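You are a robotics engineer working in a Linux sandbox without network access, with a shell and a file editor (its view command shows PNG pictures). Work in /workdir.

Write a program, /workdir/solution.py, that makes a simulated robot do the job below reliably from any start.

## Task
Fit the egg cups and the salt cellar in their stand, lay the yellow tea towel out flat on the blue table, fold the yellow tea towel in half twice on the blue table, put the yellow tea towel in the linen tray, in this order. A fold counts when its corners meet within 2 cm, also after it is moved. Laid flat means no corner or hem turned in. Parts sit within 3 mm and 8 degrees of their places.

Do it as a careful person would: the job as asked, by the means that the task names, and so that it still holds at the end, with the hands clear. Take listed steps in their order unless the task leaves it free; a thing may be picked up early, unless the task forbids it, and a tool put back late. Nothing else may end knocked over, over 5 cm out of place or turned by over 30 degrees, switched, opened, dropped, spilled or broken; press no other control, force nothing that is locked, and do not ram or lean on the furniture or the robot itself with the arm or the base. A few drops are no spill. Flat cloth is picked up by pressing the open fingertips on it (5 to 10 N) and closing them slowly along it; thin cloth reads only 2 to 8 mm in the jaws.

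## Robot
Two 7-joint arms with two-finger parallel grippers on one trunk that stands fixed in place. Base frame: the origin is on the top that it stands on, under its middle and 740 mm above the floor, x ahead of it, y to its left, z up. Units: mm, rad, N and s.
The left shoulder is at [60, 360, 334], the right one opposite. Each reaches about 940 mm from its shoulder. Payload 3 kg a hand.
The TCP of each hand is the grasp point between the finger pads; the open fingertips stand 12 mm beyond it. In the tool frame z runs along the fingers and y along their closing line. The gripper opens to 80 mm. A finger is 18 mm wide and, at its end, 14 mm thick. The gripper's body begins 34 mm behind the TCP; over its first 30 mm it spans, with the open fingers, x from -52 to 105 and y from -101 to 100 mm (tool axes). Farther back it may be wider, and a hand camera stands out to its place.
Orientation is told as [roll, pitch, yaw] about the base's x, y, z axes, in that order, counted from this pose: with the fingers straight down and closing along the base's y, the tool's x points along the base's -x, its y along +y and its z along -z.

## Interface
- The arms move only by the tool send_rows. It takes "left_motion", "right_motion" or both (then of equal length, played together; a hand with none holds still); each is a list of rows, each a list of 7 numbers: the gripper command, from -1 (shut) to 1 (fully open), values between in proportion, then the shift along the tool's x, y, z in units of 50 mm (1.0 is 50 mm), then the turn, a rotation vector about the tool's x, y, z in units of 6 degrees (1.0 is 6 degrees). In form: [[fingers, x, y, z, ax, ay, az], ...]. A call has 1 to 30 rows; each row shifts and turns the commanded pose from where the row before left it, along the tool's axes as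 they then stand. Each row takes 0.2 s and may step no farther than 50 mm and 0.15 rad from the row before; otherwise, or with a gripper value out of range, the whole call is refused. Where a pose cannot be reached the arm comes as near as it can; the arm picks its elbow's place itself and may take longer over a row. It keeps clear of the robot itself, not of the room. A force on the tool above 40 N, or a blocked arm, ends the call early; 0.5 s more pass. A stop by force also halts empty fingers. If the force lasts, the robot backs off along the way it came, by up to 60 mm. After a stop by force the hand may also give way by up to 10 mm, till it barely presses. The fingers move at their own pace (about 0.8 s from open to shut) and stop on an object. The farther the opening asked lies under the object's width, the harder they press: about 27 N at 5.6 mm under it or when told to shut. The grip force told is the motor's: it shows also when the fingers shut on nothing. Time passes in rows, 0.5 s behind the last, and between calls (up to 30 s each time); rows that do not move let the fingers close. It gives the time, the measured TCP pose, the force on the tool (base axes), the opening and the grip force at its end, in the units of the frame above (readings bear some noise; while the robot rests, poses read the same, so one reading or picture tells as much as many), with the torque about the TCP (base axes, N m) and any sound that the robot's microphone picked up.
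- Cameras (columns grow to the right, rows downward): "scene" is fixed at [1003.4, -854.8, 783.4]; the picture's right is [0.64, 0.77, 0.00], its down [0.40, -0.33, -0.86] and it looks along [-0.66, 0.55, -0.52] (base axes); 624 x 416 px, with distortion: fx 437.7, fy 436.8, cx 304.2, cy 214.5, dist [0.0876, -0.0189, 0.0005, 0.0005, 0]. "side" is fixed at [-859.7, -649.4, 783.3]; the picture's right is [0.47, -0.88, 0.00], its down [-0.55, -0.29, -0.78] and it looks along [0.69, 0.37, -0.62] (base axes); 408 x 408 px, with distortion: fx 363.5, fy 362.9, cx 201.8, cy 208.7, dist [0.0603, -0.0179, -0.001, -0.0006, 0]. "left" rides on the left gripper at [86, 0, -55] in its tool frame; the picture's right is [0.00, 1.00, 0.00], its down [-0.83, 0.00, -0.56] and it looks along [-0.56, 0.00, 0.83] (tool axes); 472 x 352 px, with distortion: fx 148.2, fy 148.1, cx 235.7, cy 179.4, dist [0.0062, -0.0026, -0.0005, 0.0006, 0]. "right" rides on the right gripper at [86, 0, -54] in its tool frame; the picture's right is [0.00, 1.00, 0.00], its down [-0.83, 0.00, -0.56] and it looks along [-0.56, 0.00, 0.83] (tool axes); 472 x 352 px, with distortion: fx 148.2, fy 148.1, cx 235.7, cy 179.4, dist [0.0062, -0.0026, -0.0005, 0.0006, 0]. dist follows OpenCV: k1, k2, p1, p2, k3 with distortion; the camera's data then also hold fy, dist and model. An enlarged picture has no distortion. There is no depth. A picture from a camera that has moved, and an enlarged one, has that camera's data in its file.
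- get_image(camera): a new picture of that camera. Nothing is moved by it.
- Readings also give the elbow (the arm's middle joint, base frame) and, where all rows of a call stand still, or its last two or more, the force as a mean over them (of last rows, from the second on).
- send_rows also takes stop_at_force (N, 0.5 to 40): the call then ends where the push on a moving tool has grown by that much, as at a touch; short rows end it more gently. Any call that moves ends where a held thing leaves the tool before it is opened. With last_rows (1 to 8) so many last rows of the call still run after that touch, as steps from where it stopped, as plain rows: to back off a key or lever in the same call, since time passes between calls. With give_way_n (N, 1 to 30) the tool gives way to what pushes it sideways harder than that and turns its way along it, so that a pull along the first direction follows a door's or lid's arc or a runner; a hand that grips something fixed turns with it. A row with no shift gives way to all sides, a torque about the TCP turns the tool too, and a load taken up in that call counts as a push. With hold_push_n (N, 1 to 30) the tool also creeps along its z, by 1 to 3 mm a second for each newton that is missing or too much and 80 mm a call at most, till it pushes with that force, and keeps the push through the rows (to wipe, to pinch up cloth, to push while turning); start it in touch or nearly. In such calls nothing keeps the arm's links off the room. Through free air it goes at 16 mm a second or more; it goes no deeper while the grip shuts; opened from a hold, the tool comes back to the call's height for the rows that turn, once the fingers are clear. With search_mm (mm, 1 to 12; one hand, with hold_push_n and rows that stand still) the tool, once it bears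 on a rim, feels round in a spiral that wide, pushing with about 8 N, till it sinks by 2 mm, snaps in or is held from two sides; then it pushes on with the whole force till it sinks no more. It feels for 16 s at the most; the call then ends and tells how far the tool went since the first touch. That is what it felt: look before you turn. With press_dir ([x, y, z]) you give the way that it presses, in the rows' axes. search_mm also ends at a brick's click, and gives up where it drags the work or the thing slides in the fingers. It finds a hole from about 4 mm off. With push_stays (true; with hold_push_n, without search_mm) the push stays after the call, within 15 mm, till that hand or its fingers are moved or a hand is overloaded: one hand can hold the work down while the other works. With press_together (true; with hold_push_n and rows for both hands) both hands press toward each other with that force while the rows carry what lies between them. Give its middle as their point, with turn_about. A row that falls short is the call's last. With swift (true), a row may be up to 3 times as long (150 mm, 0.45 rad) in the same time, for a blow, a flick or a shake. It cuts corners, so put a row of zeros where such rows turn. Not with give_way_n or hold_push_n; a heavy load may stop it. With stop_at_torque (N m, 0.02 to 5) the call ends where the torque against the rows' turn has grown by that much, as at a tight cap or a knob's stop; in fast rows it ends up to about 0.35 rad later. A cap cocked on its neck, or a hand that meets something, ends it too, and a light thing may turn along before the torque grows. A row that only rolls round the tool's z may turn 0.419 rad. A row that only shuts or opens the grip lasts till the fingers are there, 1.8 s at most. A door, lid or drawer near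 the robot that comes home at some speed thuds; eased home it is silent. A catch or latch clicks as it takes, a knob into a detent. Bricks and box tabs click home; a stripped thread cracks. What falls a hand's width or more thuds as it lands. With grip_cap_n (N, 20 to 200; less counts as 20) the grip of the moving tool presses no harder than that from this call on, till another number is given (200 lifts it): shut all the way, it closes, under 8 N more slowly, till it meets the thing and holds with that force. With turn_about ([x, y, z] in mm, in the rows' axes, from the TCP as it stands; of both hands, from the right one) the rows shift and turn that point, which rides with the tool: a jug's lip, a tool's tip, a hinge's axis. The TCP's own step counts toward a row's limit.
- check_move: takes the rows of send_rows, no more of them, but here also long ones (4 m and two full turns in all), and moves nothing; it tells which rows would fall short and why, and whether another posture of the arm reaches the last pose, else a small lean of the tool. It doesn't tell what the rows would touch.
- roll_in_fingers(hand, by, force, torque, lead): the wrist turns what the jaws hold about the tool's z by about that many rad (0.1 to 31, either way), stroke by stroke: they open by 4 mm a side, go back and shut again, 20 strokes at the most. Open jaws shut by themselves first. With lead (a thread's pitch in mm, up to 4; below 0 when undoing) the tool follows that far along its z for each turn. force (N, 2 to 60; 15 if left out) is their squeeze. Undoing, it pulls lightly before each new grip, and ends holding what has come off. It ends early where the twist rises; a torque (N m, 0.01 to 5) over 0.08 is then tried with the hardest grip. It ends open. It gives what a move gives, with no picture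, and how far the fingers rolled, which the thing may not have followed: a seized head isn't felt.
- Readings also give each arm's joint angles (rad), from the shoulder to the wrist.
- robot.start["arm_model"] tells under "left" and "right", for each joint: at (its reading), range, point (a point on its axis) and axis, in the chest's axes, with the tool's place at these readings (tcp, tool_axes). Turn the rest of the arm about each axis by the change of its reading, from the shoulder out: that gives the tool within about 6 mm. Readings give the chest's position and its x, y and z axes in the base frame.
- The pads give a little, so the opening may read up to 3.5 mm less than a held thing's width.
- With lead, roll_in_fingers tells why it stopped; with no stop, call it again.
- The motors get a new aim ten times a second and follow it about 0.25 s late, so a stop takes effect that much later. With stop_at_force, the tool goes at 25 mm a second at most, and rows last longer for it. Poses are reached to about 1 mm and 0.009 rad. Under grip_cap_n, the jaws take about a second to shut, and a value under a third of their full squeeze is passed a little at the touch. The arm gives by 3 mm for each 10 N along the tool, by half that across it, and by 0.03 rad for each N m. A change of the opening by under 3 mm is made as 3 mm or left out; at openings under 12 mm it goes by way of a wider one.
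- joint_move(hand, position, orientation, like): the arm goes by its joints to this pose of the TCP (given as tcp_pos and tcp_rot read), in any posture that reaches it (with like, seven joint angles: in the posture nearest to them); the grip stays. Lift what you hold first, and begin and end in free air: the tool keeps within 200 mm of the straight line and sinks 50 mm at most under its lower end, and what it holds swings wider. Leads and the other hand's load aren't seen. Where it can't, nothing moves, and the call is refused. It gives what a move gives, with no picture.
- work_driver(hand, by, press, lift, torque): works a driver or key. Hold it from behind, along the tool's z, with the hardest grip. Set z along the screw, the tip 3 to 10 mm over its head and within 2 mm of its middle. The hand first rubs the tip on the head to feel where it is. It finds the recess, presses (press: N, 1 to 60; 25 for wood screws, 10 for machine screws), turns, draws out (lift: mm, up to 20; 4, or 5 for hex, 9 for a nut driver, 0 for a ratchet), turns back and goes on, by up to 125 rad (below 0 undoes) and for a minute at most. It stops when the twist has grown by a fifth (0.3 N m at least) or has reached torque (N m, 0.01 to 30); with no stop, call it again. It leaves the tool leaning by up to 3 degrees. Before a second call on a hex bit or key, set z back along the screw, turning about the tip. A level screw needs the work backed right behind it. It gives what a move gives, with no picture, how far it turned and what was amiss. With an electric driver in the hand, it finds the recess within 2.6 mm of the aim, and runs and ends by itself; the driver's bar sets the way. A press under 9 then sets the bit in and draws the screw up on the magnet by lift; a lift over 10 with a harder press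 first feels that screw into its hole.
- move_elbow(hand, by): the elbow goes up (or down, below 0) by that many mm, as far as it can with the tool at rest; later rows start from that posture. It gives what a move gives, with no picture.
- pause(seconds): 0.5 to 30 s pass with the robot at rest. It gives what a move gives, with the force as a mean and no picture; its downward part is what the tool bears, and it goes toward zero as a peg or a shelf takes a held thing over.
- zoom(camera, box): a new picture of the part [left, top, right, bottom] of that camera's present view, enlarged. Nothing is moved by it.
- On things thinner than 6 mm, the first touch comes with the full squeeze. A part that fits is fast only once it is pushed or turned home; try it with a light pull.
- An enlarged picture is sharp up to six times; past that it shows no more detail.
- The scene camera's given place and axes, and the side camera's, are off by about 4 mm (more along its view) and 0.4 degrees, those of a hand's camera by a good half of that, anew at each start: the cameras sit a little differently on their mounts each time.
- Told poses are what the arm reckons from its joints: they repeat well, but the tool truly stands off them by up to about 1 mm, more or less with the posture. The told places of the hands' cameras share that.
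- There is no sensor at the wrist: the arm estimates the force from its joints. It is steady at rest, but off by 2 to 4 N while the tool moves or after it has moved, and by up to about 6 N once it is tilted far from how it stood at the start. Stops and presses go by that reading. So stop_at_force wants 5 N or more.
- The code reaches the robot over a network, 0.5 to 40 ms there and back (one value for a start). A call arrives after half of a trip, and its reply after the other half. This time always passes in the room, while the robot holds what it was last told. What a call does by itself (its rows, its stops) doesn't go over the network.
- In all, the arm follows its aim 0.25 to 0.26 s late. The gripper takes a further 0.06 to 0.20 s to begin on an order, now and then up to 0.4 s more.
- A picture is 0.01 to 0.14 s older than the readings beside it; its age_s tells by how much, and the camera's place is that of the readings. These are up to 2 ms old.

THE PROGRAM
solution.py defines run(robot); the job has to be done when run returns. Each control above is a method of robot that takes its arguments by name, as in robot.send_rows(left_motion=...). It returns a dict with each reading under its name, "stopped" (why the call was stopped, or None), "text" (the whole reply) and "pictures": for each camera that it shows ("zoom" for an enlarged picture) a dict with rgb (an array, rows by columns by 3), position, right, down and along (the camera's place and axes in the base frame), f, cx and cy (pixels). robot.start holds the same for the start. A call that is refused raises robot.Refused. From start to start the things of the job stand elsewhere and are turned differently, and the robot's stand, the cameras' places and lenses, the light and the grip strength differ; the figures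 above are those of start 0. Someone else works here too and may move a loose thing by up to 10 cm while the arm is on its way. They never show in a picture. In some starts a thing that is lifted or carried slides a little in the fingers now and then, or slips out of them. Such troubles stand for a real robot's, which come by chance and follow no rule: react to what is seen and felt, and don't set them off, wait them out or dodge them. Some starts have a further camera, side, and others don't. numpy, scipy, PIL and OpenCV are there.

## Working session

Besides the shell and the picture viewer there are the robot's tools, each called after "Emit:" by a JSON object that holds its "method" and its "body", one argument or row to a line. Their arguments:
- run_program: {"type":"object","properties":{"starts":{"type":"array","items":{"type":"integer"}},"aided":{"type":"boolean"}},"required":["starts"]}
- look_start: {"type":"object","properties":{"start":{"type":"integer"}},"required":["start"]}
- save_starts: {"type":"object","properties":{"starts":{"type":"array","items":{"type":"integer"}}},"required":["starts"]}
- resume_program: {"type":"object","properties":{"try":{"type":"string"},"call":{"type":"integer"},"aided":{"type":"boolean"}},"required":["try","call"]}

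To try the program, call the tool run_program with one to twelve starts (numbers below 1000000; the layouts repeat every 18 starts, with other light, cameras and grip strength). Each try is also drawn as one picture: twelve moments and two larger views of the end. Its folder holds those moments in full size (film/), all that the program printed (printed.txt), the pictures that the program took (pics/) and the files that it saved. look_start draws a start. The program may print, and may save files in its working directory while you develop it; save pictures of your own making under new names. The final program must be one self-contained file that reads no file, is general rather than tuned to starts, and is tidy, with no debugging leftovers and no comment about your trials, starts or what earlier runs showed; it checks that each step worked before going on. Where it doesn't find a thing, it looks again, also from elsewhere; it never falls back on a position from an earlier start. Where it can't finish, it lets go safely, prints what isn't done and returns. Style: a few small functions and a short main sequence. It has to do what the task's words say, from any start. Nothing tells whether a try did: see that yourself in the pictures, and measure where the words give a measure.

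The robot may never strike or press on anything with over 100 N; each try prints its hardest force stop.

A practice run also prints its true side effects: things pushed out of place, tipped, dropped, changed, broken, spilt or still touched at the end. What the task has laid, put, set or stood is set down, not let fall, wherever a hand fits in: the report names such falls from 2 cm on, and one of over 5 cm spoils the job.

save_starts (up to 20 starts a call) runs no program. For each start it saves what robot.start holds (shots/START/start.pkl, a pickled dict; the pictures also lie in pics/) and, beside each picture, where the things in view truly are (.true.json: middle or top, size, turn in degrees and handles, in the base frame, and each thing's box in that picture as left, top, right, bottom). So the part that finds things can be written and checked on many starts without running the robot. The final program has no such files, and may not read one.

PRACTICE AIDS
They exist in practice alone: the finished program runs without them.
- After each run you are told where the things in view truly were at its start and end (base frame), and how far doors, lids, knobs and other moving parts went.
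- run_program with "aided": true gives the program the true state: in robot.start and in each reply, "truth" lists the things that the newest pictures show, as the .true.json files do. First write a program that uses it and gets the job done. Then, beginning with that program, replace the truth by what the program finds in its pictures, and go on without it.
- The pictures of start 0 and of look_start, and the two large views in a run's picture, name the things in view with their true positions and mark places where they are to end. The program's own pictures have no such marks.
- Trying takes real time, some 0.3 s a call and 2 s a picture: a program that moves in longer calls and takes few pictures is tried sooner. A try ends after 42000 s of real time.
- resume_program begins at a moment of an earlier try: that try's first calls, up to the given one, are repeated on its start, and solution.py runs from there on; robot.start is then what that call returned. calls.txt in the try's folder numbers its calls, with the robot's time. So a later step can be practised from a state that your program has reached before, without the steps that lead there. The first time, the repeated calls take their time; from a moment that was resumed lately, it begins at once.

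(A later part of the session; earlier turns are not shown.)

View /workdir/dev/v.png

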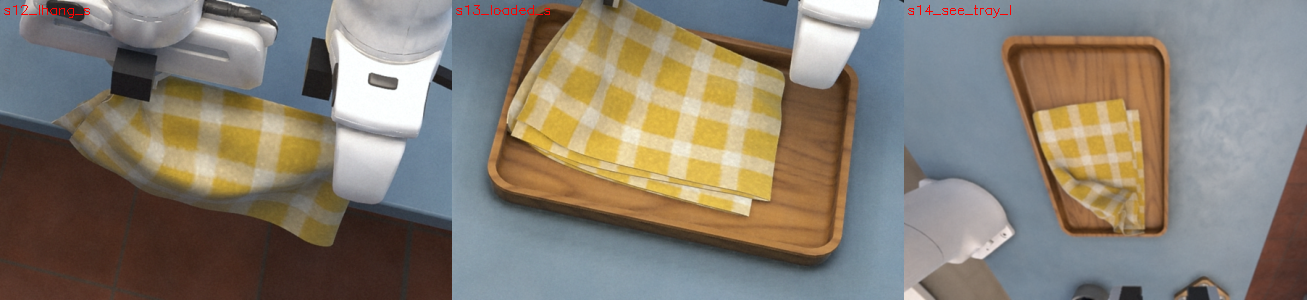

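```bash
cd /workdir/dev; wc parts/*.py; cat parts/a_motion.py parts/b_arm.py
```

```text
  231  1160  9629 parts/a_motion.py
   99   837  5397 parts/b_arm.py
  130   917  7712 parts/c_vision.py
  127   810  5862 parts/d_table.py
  136   836  6844 parts/e1_reach.py
  261  1673 12912 parts/e2_parts.py
  277  1588 13185 parts/e3_fit.py
   66   395  3399 parts/f1_tray.py
  590  3802 29417 parts/f2_towel.py
   73   284  2616 parts/g_main.py
 1990 12302 96973 total
import contextlib
import dataclasses
import itertools

import cv2
import numpy as np
from scipy import ndimage, optimize
from scipy.spatial.transform import Rotation

HANDS = ("left", "right")
OTHER = {"left": "right", "right": "left"}
SHOULDER = {"left": np.array([60.0, 360.0, 334.0]), "right": np.array([60.0, -360.0, 334.0])}
SIDE = {"left": 1.0, "right": -1.0}
DOWN = np.diag([-1.0, 1.0, -1.0])
UP = np.array([0.0, 0.0, 1.0])
QUARTERS = np.array([(-1, 1), (1, 1), (1, -1), (-1, -1)], float)
RANDOM = np.random.default_rng(0)


class Trouble(Exception):
    """A step did not work."""


# ---------------------------------------------------------------- geometry

def unit(v):
    v = np.asarray(v, float)
    return v / np.maximum(np.linalg.norm(v, axis=-1, keepdims=True), 1e-9)


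def length(v):
    return np.linalg.norm(v, axis=-1)


def heading(angle):
    return np.stack([np.cos(angle), np.sin(angle)], -1)


def angle_of(v):
    return np.arctan2(v[..., 1], v[..., 0])


def across(v):
    """The vector turned a quarter turn to the left."""
    return np.stack([-v[..., 1], v[..., 0]], -1)


def lifted(xy, z=0.0):
    xy = np.asarray(xy, float)
    return np.concatenate([xy, np.broadcast_to(np.asarray(z, float)[..., None], xy[..., :1].shape)], -1)


def turned(v, angle):
    return np.asarray(v, float) @ np.array([heading(angle), across(heading(angle))])


def lattice(low, high, step):
    return np.dstack(np.meshgrid(*[np.arange(a, b, step) for a, b in zip(low, high)], indexing="ij"))


def wrap(angle, near=0.0, period=2 * np.pi):
    return (angle - near + period / 2) % period + near - period / 2


def pose(xy, z, yaw, lean=(0.0, 0.0)):
    """A hand's pose: the TCP, the heading of its camera, and the way its fingers lean (rad)."""
    return np.array([xy[0], xy[1], z, yaw, lean[0], lean[1]], float)


def shifted(p, dx=0.0, dy=0.0, dz=0.0):
    return p + np.array([dx, dy, dz, 0.0, 0.0, 0.0])


def axes_of(p):
    """The tool's axes, as columns, of one pose or of several."""
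    _, _, _, yaw, lean_x, lean_y = np.reshape(p, (-1, 6)).T
    turn = Rotation.from_rotvec(np.c_[lean_y, -lean_x, 0 * yaw]) * Rotation.from_rotvec(yaw[:, None] * UP)
    return (turn.as_matrix() @ DOWN).reshape(*np.shape(p)[:-1], 3, 3)


def bearing(hand, xy):
    """The direction of a point as seen from an arm's foot."""
    return wrap(angle_of(np.asarray(xy)[..., :2] - SHOULDER[hand][:2]), -0.7)


def wrist_yaw(hand, xy, yaw):
    """The yaw, give or take whole turns, that lies within the wrist's range at that point."""
    return wrap(yaw, bearing(hand, xy) - 0.785 * SIDE[hand])


# ---------------------------------------------------------------- the robot

class Rig:
    """The robot, with the poses and openings that its hands were last told."""

    def __init__(self, robot):
        self.robot = robot
        self.state = robot.start
        self.aim = {h: self.measured(h, bearing(h, self.state[h + "_tcp_pos"]) - 0.785 * SIDE[h]) for h in HANDS}
        self.opening = {h: min(self.width(h), 80.0) if self.width(h) > 15 else 0.0 for h in HANDS}
        self.camera_error = {h: np.zeros(2) for h in HANDS}

    def call(self, name, **arguments):
        try:
            reply = getattr(self.robot, name)(**arguments)
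        except self.robot.Refused as refusal:
            raise Trouble(f"{name} was refused: {refusal}") from refusal
        if "left_tcp_pos" in reply:
            self.state = reply
        return reply

    def measured(self, hand, near=None):
        axes = Rotation.from_euler("xyz", self.state[hand + "_tcp_rot"]).as_matrix() @ DOWN
        lean = unit(axes[:2, 2]) * np.arctan2(length(axes[:2, 2]), -axes[2, 2])
        twist = axes_of(pose((0, 0), 0, 0, lean)).T @ axes
        yaw = wrap(np.arctan2(twist[0, 1], twist[0, 0]), self.aim[hand][3] if near is None else near)
        return np.array([*self.state[hand + "_tcp_pos"], yaw, *lean])

    def width(self, hand):
        return self.state[hand + "_width"]

    def force(self, hand):
        return np.array(self.state[hand + "_wrist_force"])

    def holds(self, hand, force=1.0):
        return self.opening[hand] == 0 and self.width(hand) > 1.2 and self.state[hand + "_grip_force"] > force

    def track(self, paths, step, turn=0.14):
        """The poses, one for each row, by which the hands go through their paths in step with each other."""
        track = {h: [self.aim[h]] for h in paths}
        for goals in zip(*paths.values()):
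            legs = {h: g - track[h][-1] for h, g in zip(paths, goals)}
            count = max(max(length(d[:3]) / step, length(d[3:]) / turn) for d in legs.values())
            shares = np.linspace(0, 1, max(1, int(np.ceil(count - 1e-6))) + 1)[1:, None]
            for h, d in legs.items():
                track[h] += list(track[h][-1] + shares * d)
        return {h: np.array(poses[1:]) for h, poses in track.items()}

    def rows(self, track):
        rows = {}
        for h, poses in track.items():
            poses = np.vstack([self.aim[h], poses])
            axes = axes_of(poses)
            back = axes[:-1].transpose(0, 2, 1)
            shifts = (back @ np.diff(poses[:, :3], axis=0)[..., None])[..., 0] / 50
            turns = Rotation.from_matrix(back @ axes[1:]).as_rotvec() / np.radians(6)
            rows[h + "_motion"] = np.c_[np.full(len(shifts), self.opening[h] / 40 - 1), shifts, turns].tolist()
        return rows

    def misses(self, track):
        """How far the hands are from each row of a track."""
        return np.max([length(poses[:, :3] - self.state[h + "_tcp_pos"]) for h, poses in track.items()], axis=0)

    def move(self, paths, step=48.0, **options):
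        """Takes each hand through its list of poses. Tells why it stopped early, else None."""
        track = self.track(paths, step)
        for first in range(0, len(self.misses(track)), 30):
            part = {h: poses[first:first + 30] for h, poses in track.items()}
            reply = self.call("send_rows", **self.rows(part), **options)
            allowed = 2.5 if any("short" in key or "reach" in key for key in reply) else 9.0
            why = reply["stopped"] or ("a row fell short" if self.misses(part)[-1] > allowed else None)
            for h, poses in part.items():
                self.aim[h] = self.measured(h, (self.aim[h][3] + poses[-1, 3]) / 2) if why else poses[-1]
            if why:
                return why
        return None

    def go(self, paths, step=48.0):
        """Like move, but sees to it that the hands arrive."""
        track = self.track(paths, step)
        for _ in range(5):
            why = self.move(track, step)
            if why and "short" not in why and "left the tool" not in why:
                raise Trouble(why)
            misses = self.misses(track)
            if misses[-1] < 4:
                return
            self.aim.update({h: self.measured(h) for h in track})
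            track = {h: poses[min(misses.argmin() + 1, len(poses) - 1):] for h, poses in track.items()}
        raise Trouble("a hand cannot get to its place")

    def shift(self, hands, dx=0.0, dy=0.0, dz=0.0, step=48.0):
        self.go({h: [shifted(self.aim[h], dx, dy, dz)] for h in hands}, step)

    def rise(self, hands, dz, step=14.0):
        """Lifts hands off what they pressed on; that may take more than one try."""
        goals = {h: [shifted(self.aim[h], dz=dz)] for h in hands}
        if self.move(goals, step) and self.move(goals, step):
            self.go(goals, step)

    def press(self, hands, depth=2.3):
        """Lowers hands in small steps, till the arms give by that much; each millimetre is about 2 N."""
        def given(h):
            return self.measured(h)[2] - self.aim[h][2]

        wanted = {h: depth + np.clip(given(h), -1.0, 0.8) for h in hands}
        most = {h: self.force(h)[2] + 2.4 * depth for h in hands}
        for _ in range(12):
            steps = {h: np.clip(wanted[h] - given(h), 0, 1.5) * (self.force(h)[2] < most[h]) for h in hands}
            if max(steps.values()) < 0.4 or self.move({h: [shifted(self.aim[h], dz=-d)] for h, d in steps.items()}, 0.4):
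                return

    def raise_elbows(self, hands=HANDS):
        """Brings back up the elbows that have swung out to a side."""
        for h in hands:
            elbow = (self.state[h + "_elbow"] - SHOULDER[h])[:2]
            if abs(across(heading(bearing(h, self.aim[h]))) @ elbow) > 35:
                self.call("move_elbow", hand=h, by=200)

    def jaws(self, openings, drift=None):
        """Takes the fingers through lists of openings; the hands drift by so much for each millimetre of these."""
        rows = {h: [] for h in openings}
        for h, widths in openings.items():
            for width in widths:
                shift = drift[h] * (width - self.opening[h]) if drift else np.zeros(3)
                rows[h].append([float(width) / 40 - 1, *(shift @ axes_of(self.aim[h]) / 50).tolist(), 0, 0, 0])
                self.opening[h], self.aim[h] = float(width), shifted(self.aim[h], *shift)
        why = self.call("send_rows", **{h + "_motion": r for h, r in rows.items()})["stopped"]
        if why:
            self.aim.update({h: self.measured(h) for h in rows})
            self.opening.update({h: min(self.width(h), 80.0) for h in rows if self.state[h + "_grip_force"] < 2})
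        return why

    def can(self, paths):
        try:
            return "short" not in self.call("check_move", **self.rows(self.track(paths, 400.0, 1.2)))["text"]
        except Trouble:
            return False

    def grip(self, hands, opening):
        return self.jaws({h: [opening] for h in hands})


# ---------------------------------------------------------------- the arms' postures

JOINT_LOW = np.array([-2.862, -1.728, -2.862, 0.105, -2.862, -0.576, -3.648])
JOINT_HIGH = np.array([2.862, 1.728, 2.862, 3.037, 2.862, 3.124, 2.077])
UPPER_ARM, FOREARM, KINK, WRIST, HAND = 316.0, 384.0, 82.5, 88.0, 207.0

# Balls that cover the gripper's body, its cameras and its open fingers: tool x, y, z and radius.
HAND_BALLS = np.array([(0, y, -62, 33) for y in (-70, -35, 0, 35, 70)]
                      + [(-34, 0, -52, 24), (88, 0, -56, 26), (50, 0, -80, 20), (0, 0, -115, 46)]
                      + [(0, y, -120, 28) for y in (-62, 62)]
                      + [(0, y, z, 12) for y in (-38, 38) for z in (-22, 0)], float)
# Balls that cover the mast, its bracket and the arms' feet: base x, y, z and radius.
MAST_BALLS = np.array([(10 - 0.21 * z, 0, z, 24) for z in range(130, 1100, 40)]
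                      + [(x, 0, 92, 35) for x in (-88, -45, 0, 42)] + [(0, 0, 22, 48)], float)
FOOT_BALLS = np.array([(0, 0, z, 62) for z in (90, 140, 190, 240)]
                      + [(0, 0, 25, 74), (-60, 0, 70, 72), (-90, 50, 0, 55), (-90, -50, 0, 55)], float)


def dot(a, b):
    return (a * b).sum(-1, keepdims=True)


def postures(hand, poses, last_joint):
    """The joint angles that reach the poses with those angles of the last joint: four ways each, NaN for none."""
    mirror = np.array([1.0, -SIDE[hand], 1.0])
    axes = axes_of(poses)
    q7 = np.asarray(last_joint, float)[:, None, None, None]
    along = (axes[..., 2] * mirror)[..., None, None, None, :]
    out = (-axes[..., 0] * mirror)[..., None, None, None, :] * np.cos(q7) \
        - SIDE[hand] * (axes[..., 1] * mirror)[..., None, None, None, :] * np.sin(q7)
    span = ((poses[..., :3] - SHOULDER[hand]) * mirror)[..., None, None, None, :] - HAND * along - WRIST * out
    upper, lower = np.hypot(UPPER_ARM, KINK), np.hypot(FOREARM, KINK)
    with np.errstate(invalid="ignore"):
        q4 = np.arctan(KINK / UPPER_ARM) + np.arctan(KINK / FOREARM) \
            + np.arccos((dot(span, span) - upper ** 2 - lower ** 2) / (2 * upper * lower))
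        ahead = FOREARM + UPPER_ARM * np.cos(q4) + KINK * np.sin(q4)
        q6 = np.arctan2(dot(span, out), dot(span, along)) + np.array([1.0, -1.0])[:, None, None] \
            * np.arccos(ahead / np.hypot(dot(span, out), dot(span, along)))
    fore = along * np.cos(q6) + out * np.sin(q6)
    under = (span - ahead * fore) / (KINK * np.cos(q4) - KINK - UPPER_ARM * np.sin(q4))
    arm = fore * np.cos(q4) - under * np.sin(q4)
    hinge = np.cross(fore, under)
    knuckle = np.cross(out, along)
    q5 = np.arctan2(dot(np.cross(hinge, knuckle), fore), dot(hinge, knuckle))
    flip = np.array([1.0, -1.0])[:, None]
    q2 = flip * np.arccos(np.clip(arm[..., 2:], -1, 1))
    q1 = np.arctan2(flip * arm[..., 1:2], flip * arm[..., :1])
    pivot = np.concatenate([-np.sin(q1), np.cos(q1), 0 * q1], -1)
    q3 = np.arctan2(dot(np.cross(pivot, hinge), arm), dot(pivot, hinge))
    joints = np.concatenate(np.broadcast_arrays(q1, q2, q3, q4, q5, wrap(q6, 1.3), q7), -1)
    return joints.reshape(*np.shape(poses)[:-1], -1, 7)


def links(hand, joints):
    """An arm in its postures: the TCP, the tool's axes, and balls that cover it from the shoulder to the wrist."""
    q = np.moveaxis(np.asarray(joints, float), -1, 0)[..., None]
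    c, s, mirror = np.cos(q), np.sin(q), np.array([1.0, -SIDE[hand], 1.0])
    radial = np.concatenate([c[0], s[0], 0 * c[0]], -1)
    pivot = np.cross(UP, radial)
    arm = UP * c[1] + radial * s[1]
    hinge = pivot * c[2] + np.cross(arm, pivot) * s[2]
    front = np.cross(hinge, arm)
    fore, under = arm * c[3] + front * s[3], front * c[3] - arm * s[3]
    knuckle = hinge * c[4] + np.cross(fore, hinge) * s[4]
    below = np.cross(knuckle, fore)
    along, out = fore * c[5] + below * s[5], fore * s[5] - below * c[5]
    axes = np.stack([knuckle * s[6] - out * c[6], -SIDE[hand] * (knuckle * c[6] + out * s[6]), along], -1)
    elbow = UPPER_ARM * arm + KINK * front
    wrist = elbow - KINK * under + FOREARM * fore
    flange = wrist + WRIST * out
    centres, radii = zip(
        (70 * pivot, 60), (-70 * pivot, 60), (90 * arm, 58), (160 * arm, 58), (235 * arm + 15 * front, 60),
        (elbow + 52 * hinge, 58), (elbow - 52 * hinge, 58), (wrist - 300 * fore + 15 * under, 60),
        (wrist - 230 * fore, 56), (wrist - 160 * fore + 60 * knuckle, 40), (wrist - 95 * fore + 85 * knuckle, 36),
        (wrist + 75 * knuckle, 54), (wrist, 52), (flange - 35 * along, 48), (flange + 30 * along, 48))
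    return ((flange + HAND * along) * mirror + SHOULDER[hand], axes * mirror[:, None],
            lifted(np.stack(centres, -2) * mirror + SHOULDER[hand], radii))


def hand_balls(tcp, axes):
    return lifted(tcp[..., None, :] + HAND_BALLS[:, :3] @ np.swapaxes(axes, -1, -2), HAND_BALLS[:, 3])


def arm_balls(hand, joints):
    tcp, axes, balls = links(hand, joints)
    return np.concatenate([balls, hand_balls(tcp, axes)], -2)


def gap(balls, others):
    """The least distance between two sets of balls."""
    a, b = balls[..., :3], others[..., :3]
    squared = dot(a, a) + np.swapaxes(dot(b, b), -1, -2) - 2 * a @ np.swapaxes(b, -1, -2)
    return (np.sqrt(np.maximum(squared, 0)) - balls[..., 3:] - np.swapaxes(others[..., 3:], -1, -2)).min((-1, -2))


def foot_balls(hand):
    return FOOT_BALLS + [*SHOULDER[hand][:2], 0.0, 0.0]
```

```bash
cd /workdir/dev; cat parts/f1_tray.py parts/g_main.py; cat build.sh; cat e45.py; cat resume.py
```

```text
# ---------------------------------------------------------------- moving the tray

TRAY_ASIDE = np.array([180.0, 508.0, 0.0])
TRAY_FLOOR = 5.0


def see_tray(rig, table):
    """Looks down on the tray, from further places if it is not where it was."""
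    centre, angle = table.tray
    for spot in (centre, (150.0, 380.0), (150.0, 150.0)):
        if hover(rig, table, "left", np.maximum(spot, (120, 0)), 350, -np.pi / 2):
            view = look(rig, "left", square(table.at(spot), 260, 15))
            found = TRAY.fit([view], table.at(centre), angle + table.angle)
            if found[2] < 0.6:
                found = TRAY.find([view], lambda grid, _: length(table.of(grid) - centre) < 170)
            if found[2] > 0.4:
                table.tray = table.of(found[0]), wrap(found[1] - table.angle, angle, np.pi)
                return view
    raise Trouble("the tray is not to be seen")


def rim_poses(table, places):
    """The left hand's poses on the rim of a long side while the tray goes through places: x, y and turn."""
    options = []
    for turn, pitch, along in itertools.product((0.0, np.pi), (0.0, 0.15, -0.2, -0.4), (0.0, 40.0, 80.0)):
        points = table.at([place[:2] + turned((along, -113.0), place[2]) for place in places])
        yaws = places[:, 2] + table.angle + turn
        middles = bearing("left", points) - 0.785
        yaws = yaws + 2 * np.pi * np.round((middles - yaws).mean() / (2 * np.pi))
        poses = np.array([pitched(point, 29.0, yaw, pitch) for point, yaw in zip(points, yaws)])
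        crowding = 45 - gap(hand_balls(poses[:, :3], axes_of(poses)), np.vstack([MAST_BALLS, foot_balls("left")]))
        cost = strain("left", poses) + np.maximum(0, crowding) + 200 * np.maximum(0, abs(yaws - middles) - 2.4)
        options.append((cost.max() + 20 * abs(pitch) + along / 10, poses))
    return min(options, key=lambda option: option[0])[1]


def slide_tray(rig, table, *places):
    """Takes the tray by its rim and slides it through places, as often as it takes to get it to the last one."""
    hand = "left"
    rest(rig, table, "right")
    for _ in range(5):
        see_tray(rig, table)
        miss = np.r_[table.tray] - places[-1]
        if length(miss[:2]) < 15 and abs(miss[2]) < 0.08:
            return
        places = places if length(miss[:2]) > 60 else places[-1:]
        corners = np.array([np.r_[table.tray], *places])
        way = np.vstack([np.linspace(a, b, 4, endpoint=False) for a, b in zip(corners, corners[1:])] + [corners[-1]])
        poses = rim_poses(table, way)
        joints, costs = present_space(rig, table, hand).best_postures(shifted(poses[0], dz=100)[None, None])
        if not np.isfinite(costs[0]) or not travel(rig, table, hand, joints[0]):
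            break
        poses[:, 3] += wrap(poses[0, 3], rig.aim[hand][3]) - poses[0, 3]
        rig.opening[hand] = 32.0
        rig.go({hand: [shifted(poses[0], dz=23)]}, step=18.0)
        if not rig.move({hand: [poses[0]]}, stop_at_force=10.0):
            rig.grip([hand], 0.0)
            if rig.holds(hand):
                rig.move({hand: list(poses[1:])}, step=16.0)
                table.tray = (way[k := length(poses - rig.aim[hand]).argmin(), :2], way[k, 2])
            rig.aim[hand] = rig.measured(hand)
            rig.grip([hand], 20.0)
        rig.rise([hand], 130, step=26.0)
    raise Trouble("the tray cannot be brought to its place")


# ---------------------------------------------------------------- the job

ROUNDS = 8


def find_towel(rig, table, attempt):
    """The towel on the blue table, fetched there if need be, and the way in which to look for a corner of it."""
    try:
        patch = survey(rig, table)
        if patch.area > 12000:
            folded = min(patch.misfit(TWICE_FOLDED), patch.misfit(ONCE_FOLDED)) < 30
            return patch, (1.0, 1.0) if folded else heading(2.4 * attempt - 1.6)
    except Trouble:
        pass
    rest(rig, table, "left")
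    fetch_towel(rig, table)
    return survey(rig, table), (1.0, 0.25)


def drop_towel(rig, table):
    """Puts down what the hands hold of the towel, in the middle of the table, and lifts them."""
    held = [h for h in HANDS if rig.holds(h)]
    for h in set(HANDS) - set(held):
        with contextlib.suppress(Trouble):
            rig.grip([h], 40.0)
            rig.rise([h], max(0.0, 160 - rig.aim[h][2]), 24.0)
            if held:
                rest(rig, table, h)
    if held:
        with contextlib.suppress(Trouble):
            lift(rig, table, held, 300)
            for x, z in ((200.0, 330), (90.0, 120)):
                pair = table.pair(np.array([x, MIDDLE]), min(hold(rig, table)[1], 300) if len(held) > 1 else 0, z)
                rig.go({h: [pair[h]] for h in held}, 36.0)
        with contextlib.suppress(Trouble):
            let_go(rig, table, held)
        rig.grip(held, 40.0)


def put_towel_away(rig, table):
    """Lays the towel out, folds it twice and puts it in the tray; if anything goes wrong, it begins again."""
    for attempt in range(ROUNDS):
        try:
            if attempt:
                empty_tray(rig, table)
            slide_tray(rig, table, TRAY_ASIDE)
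            patch = fold_once(rig, table, flatten(rig, table, *find_towel(rig, table, attempt)))
            fold_again(rig, table, patch)
            load_tray(rig, table)
            return check_tray(rig, table)
        except Trouble as trouble:
            print("Beginning again with the towel, because", trouble)
            drop_towel(rig, table)
    raise Trouble("the towel is not folded and in the tray")


def run(robot):
    rig = Rig(robot)
    table = find_table(rig)
    try:
        fill_stand(rig, table)
        see_tray(rig, table)
        home = np.r_[table.tray]
        try:
            put_towel_away(rig, table)
        finally:
            slide_tray(rig, table, (160.0, 280.0, home[2]), home)
        check_tray(rig, table)
    except Trouble as trouble:
        print("The job is not done:", trouble)
        drop_towel(rig, table)
#!/bin/bash
cd /workdir/dev; cat parts/*.py devlib.py "$@" > ../solution.py; python3 -m py_compile ../solution.py; date
def stack(): c=tc(); return 'G%d x%s y%s z%s'%(max(eval(gaps())),S(c[:,0]),S(c[:,1]),S(c[:,2]))
def print(*a): rep('P#%d'%Dev.n,*a)
watch('take_right_edge',lambda r,rig,*a: rep('grips',rig.width('left'),rig.width('right'),stack()))
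watch('hang_over_edge',lambda r,rig,*a: (rep('hang',stack()),snap(rig,'lhang',(430,100),130,200)))
watch('twice_folded',lambda r,rig,*a: rep('F2',stack(),sizes(r)))
@guarded
def run(robot):
    rig,T=resumed(robot); rig.camera_error=dict(left=np.array([-4.2,.1]),right=np.array([1.7,1.]))
    fold_again(rig,T,towel_on_table(rig,T)); load_tray(rig,T); rep('LD',stack()); check_tray(rig,T)
def variant():
    try:
        f='/workdir/dev/var.txt'; v=open(f).read().split('\n'); open(f,'w').write('\n'.join(v[1:])); rep('VAR',v[0]); return eval('dict(%s)'%v[0])
    except Exception as e: rep('novar',repr(e)); return {}
def resumed(robot):
    rig=Rig(robot); L=START%18
    T=Dev.table=Table((210,-100),0) if L in(2,4,6,8,11,13,16,17) else Table((290,134),-np.pi/4) if L in(0,5,7,15) else Table((290,205),-np.pi/4)
    P=robot.start.setdefault('pictures',{})
    for c in('scene','left','right'):
        if c not in P: P[c]=rig.call('get_image',camera=c)['pictures'][c]
    r=true_tray(T) if 'linen tray inside' in Dev.truth else TRAY_ASIDE; T.tray=(r[:2],r[2]); T.stand=true_stand(); rig.opening={h:0. if rig.state[h+'_grip_force']>5 else rig.width(h) for h in HANDS}
    return rig,T
```

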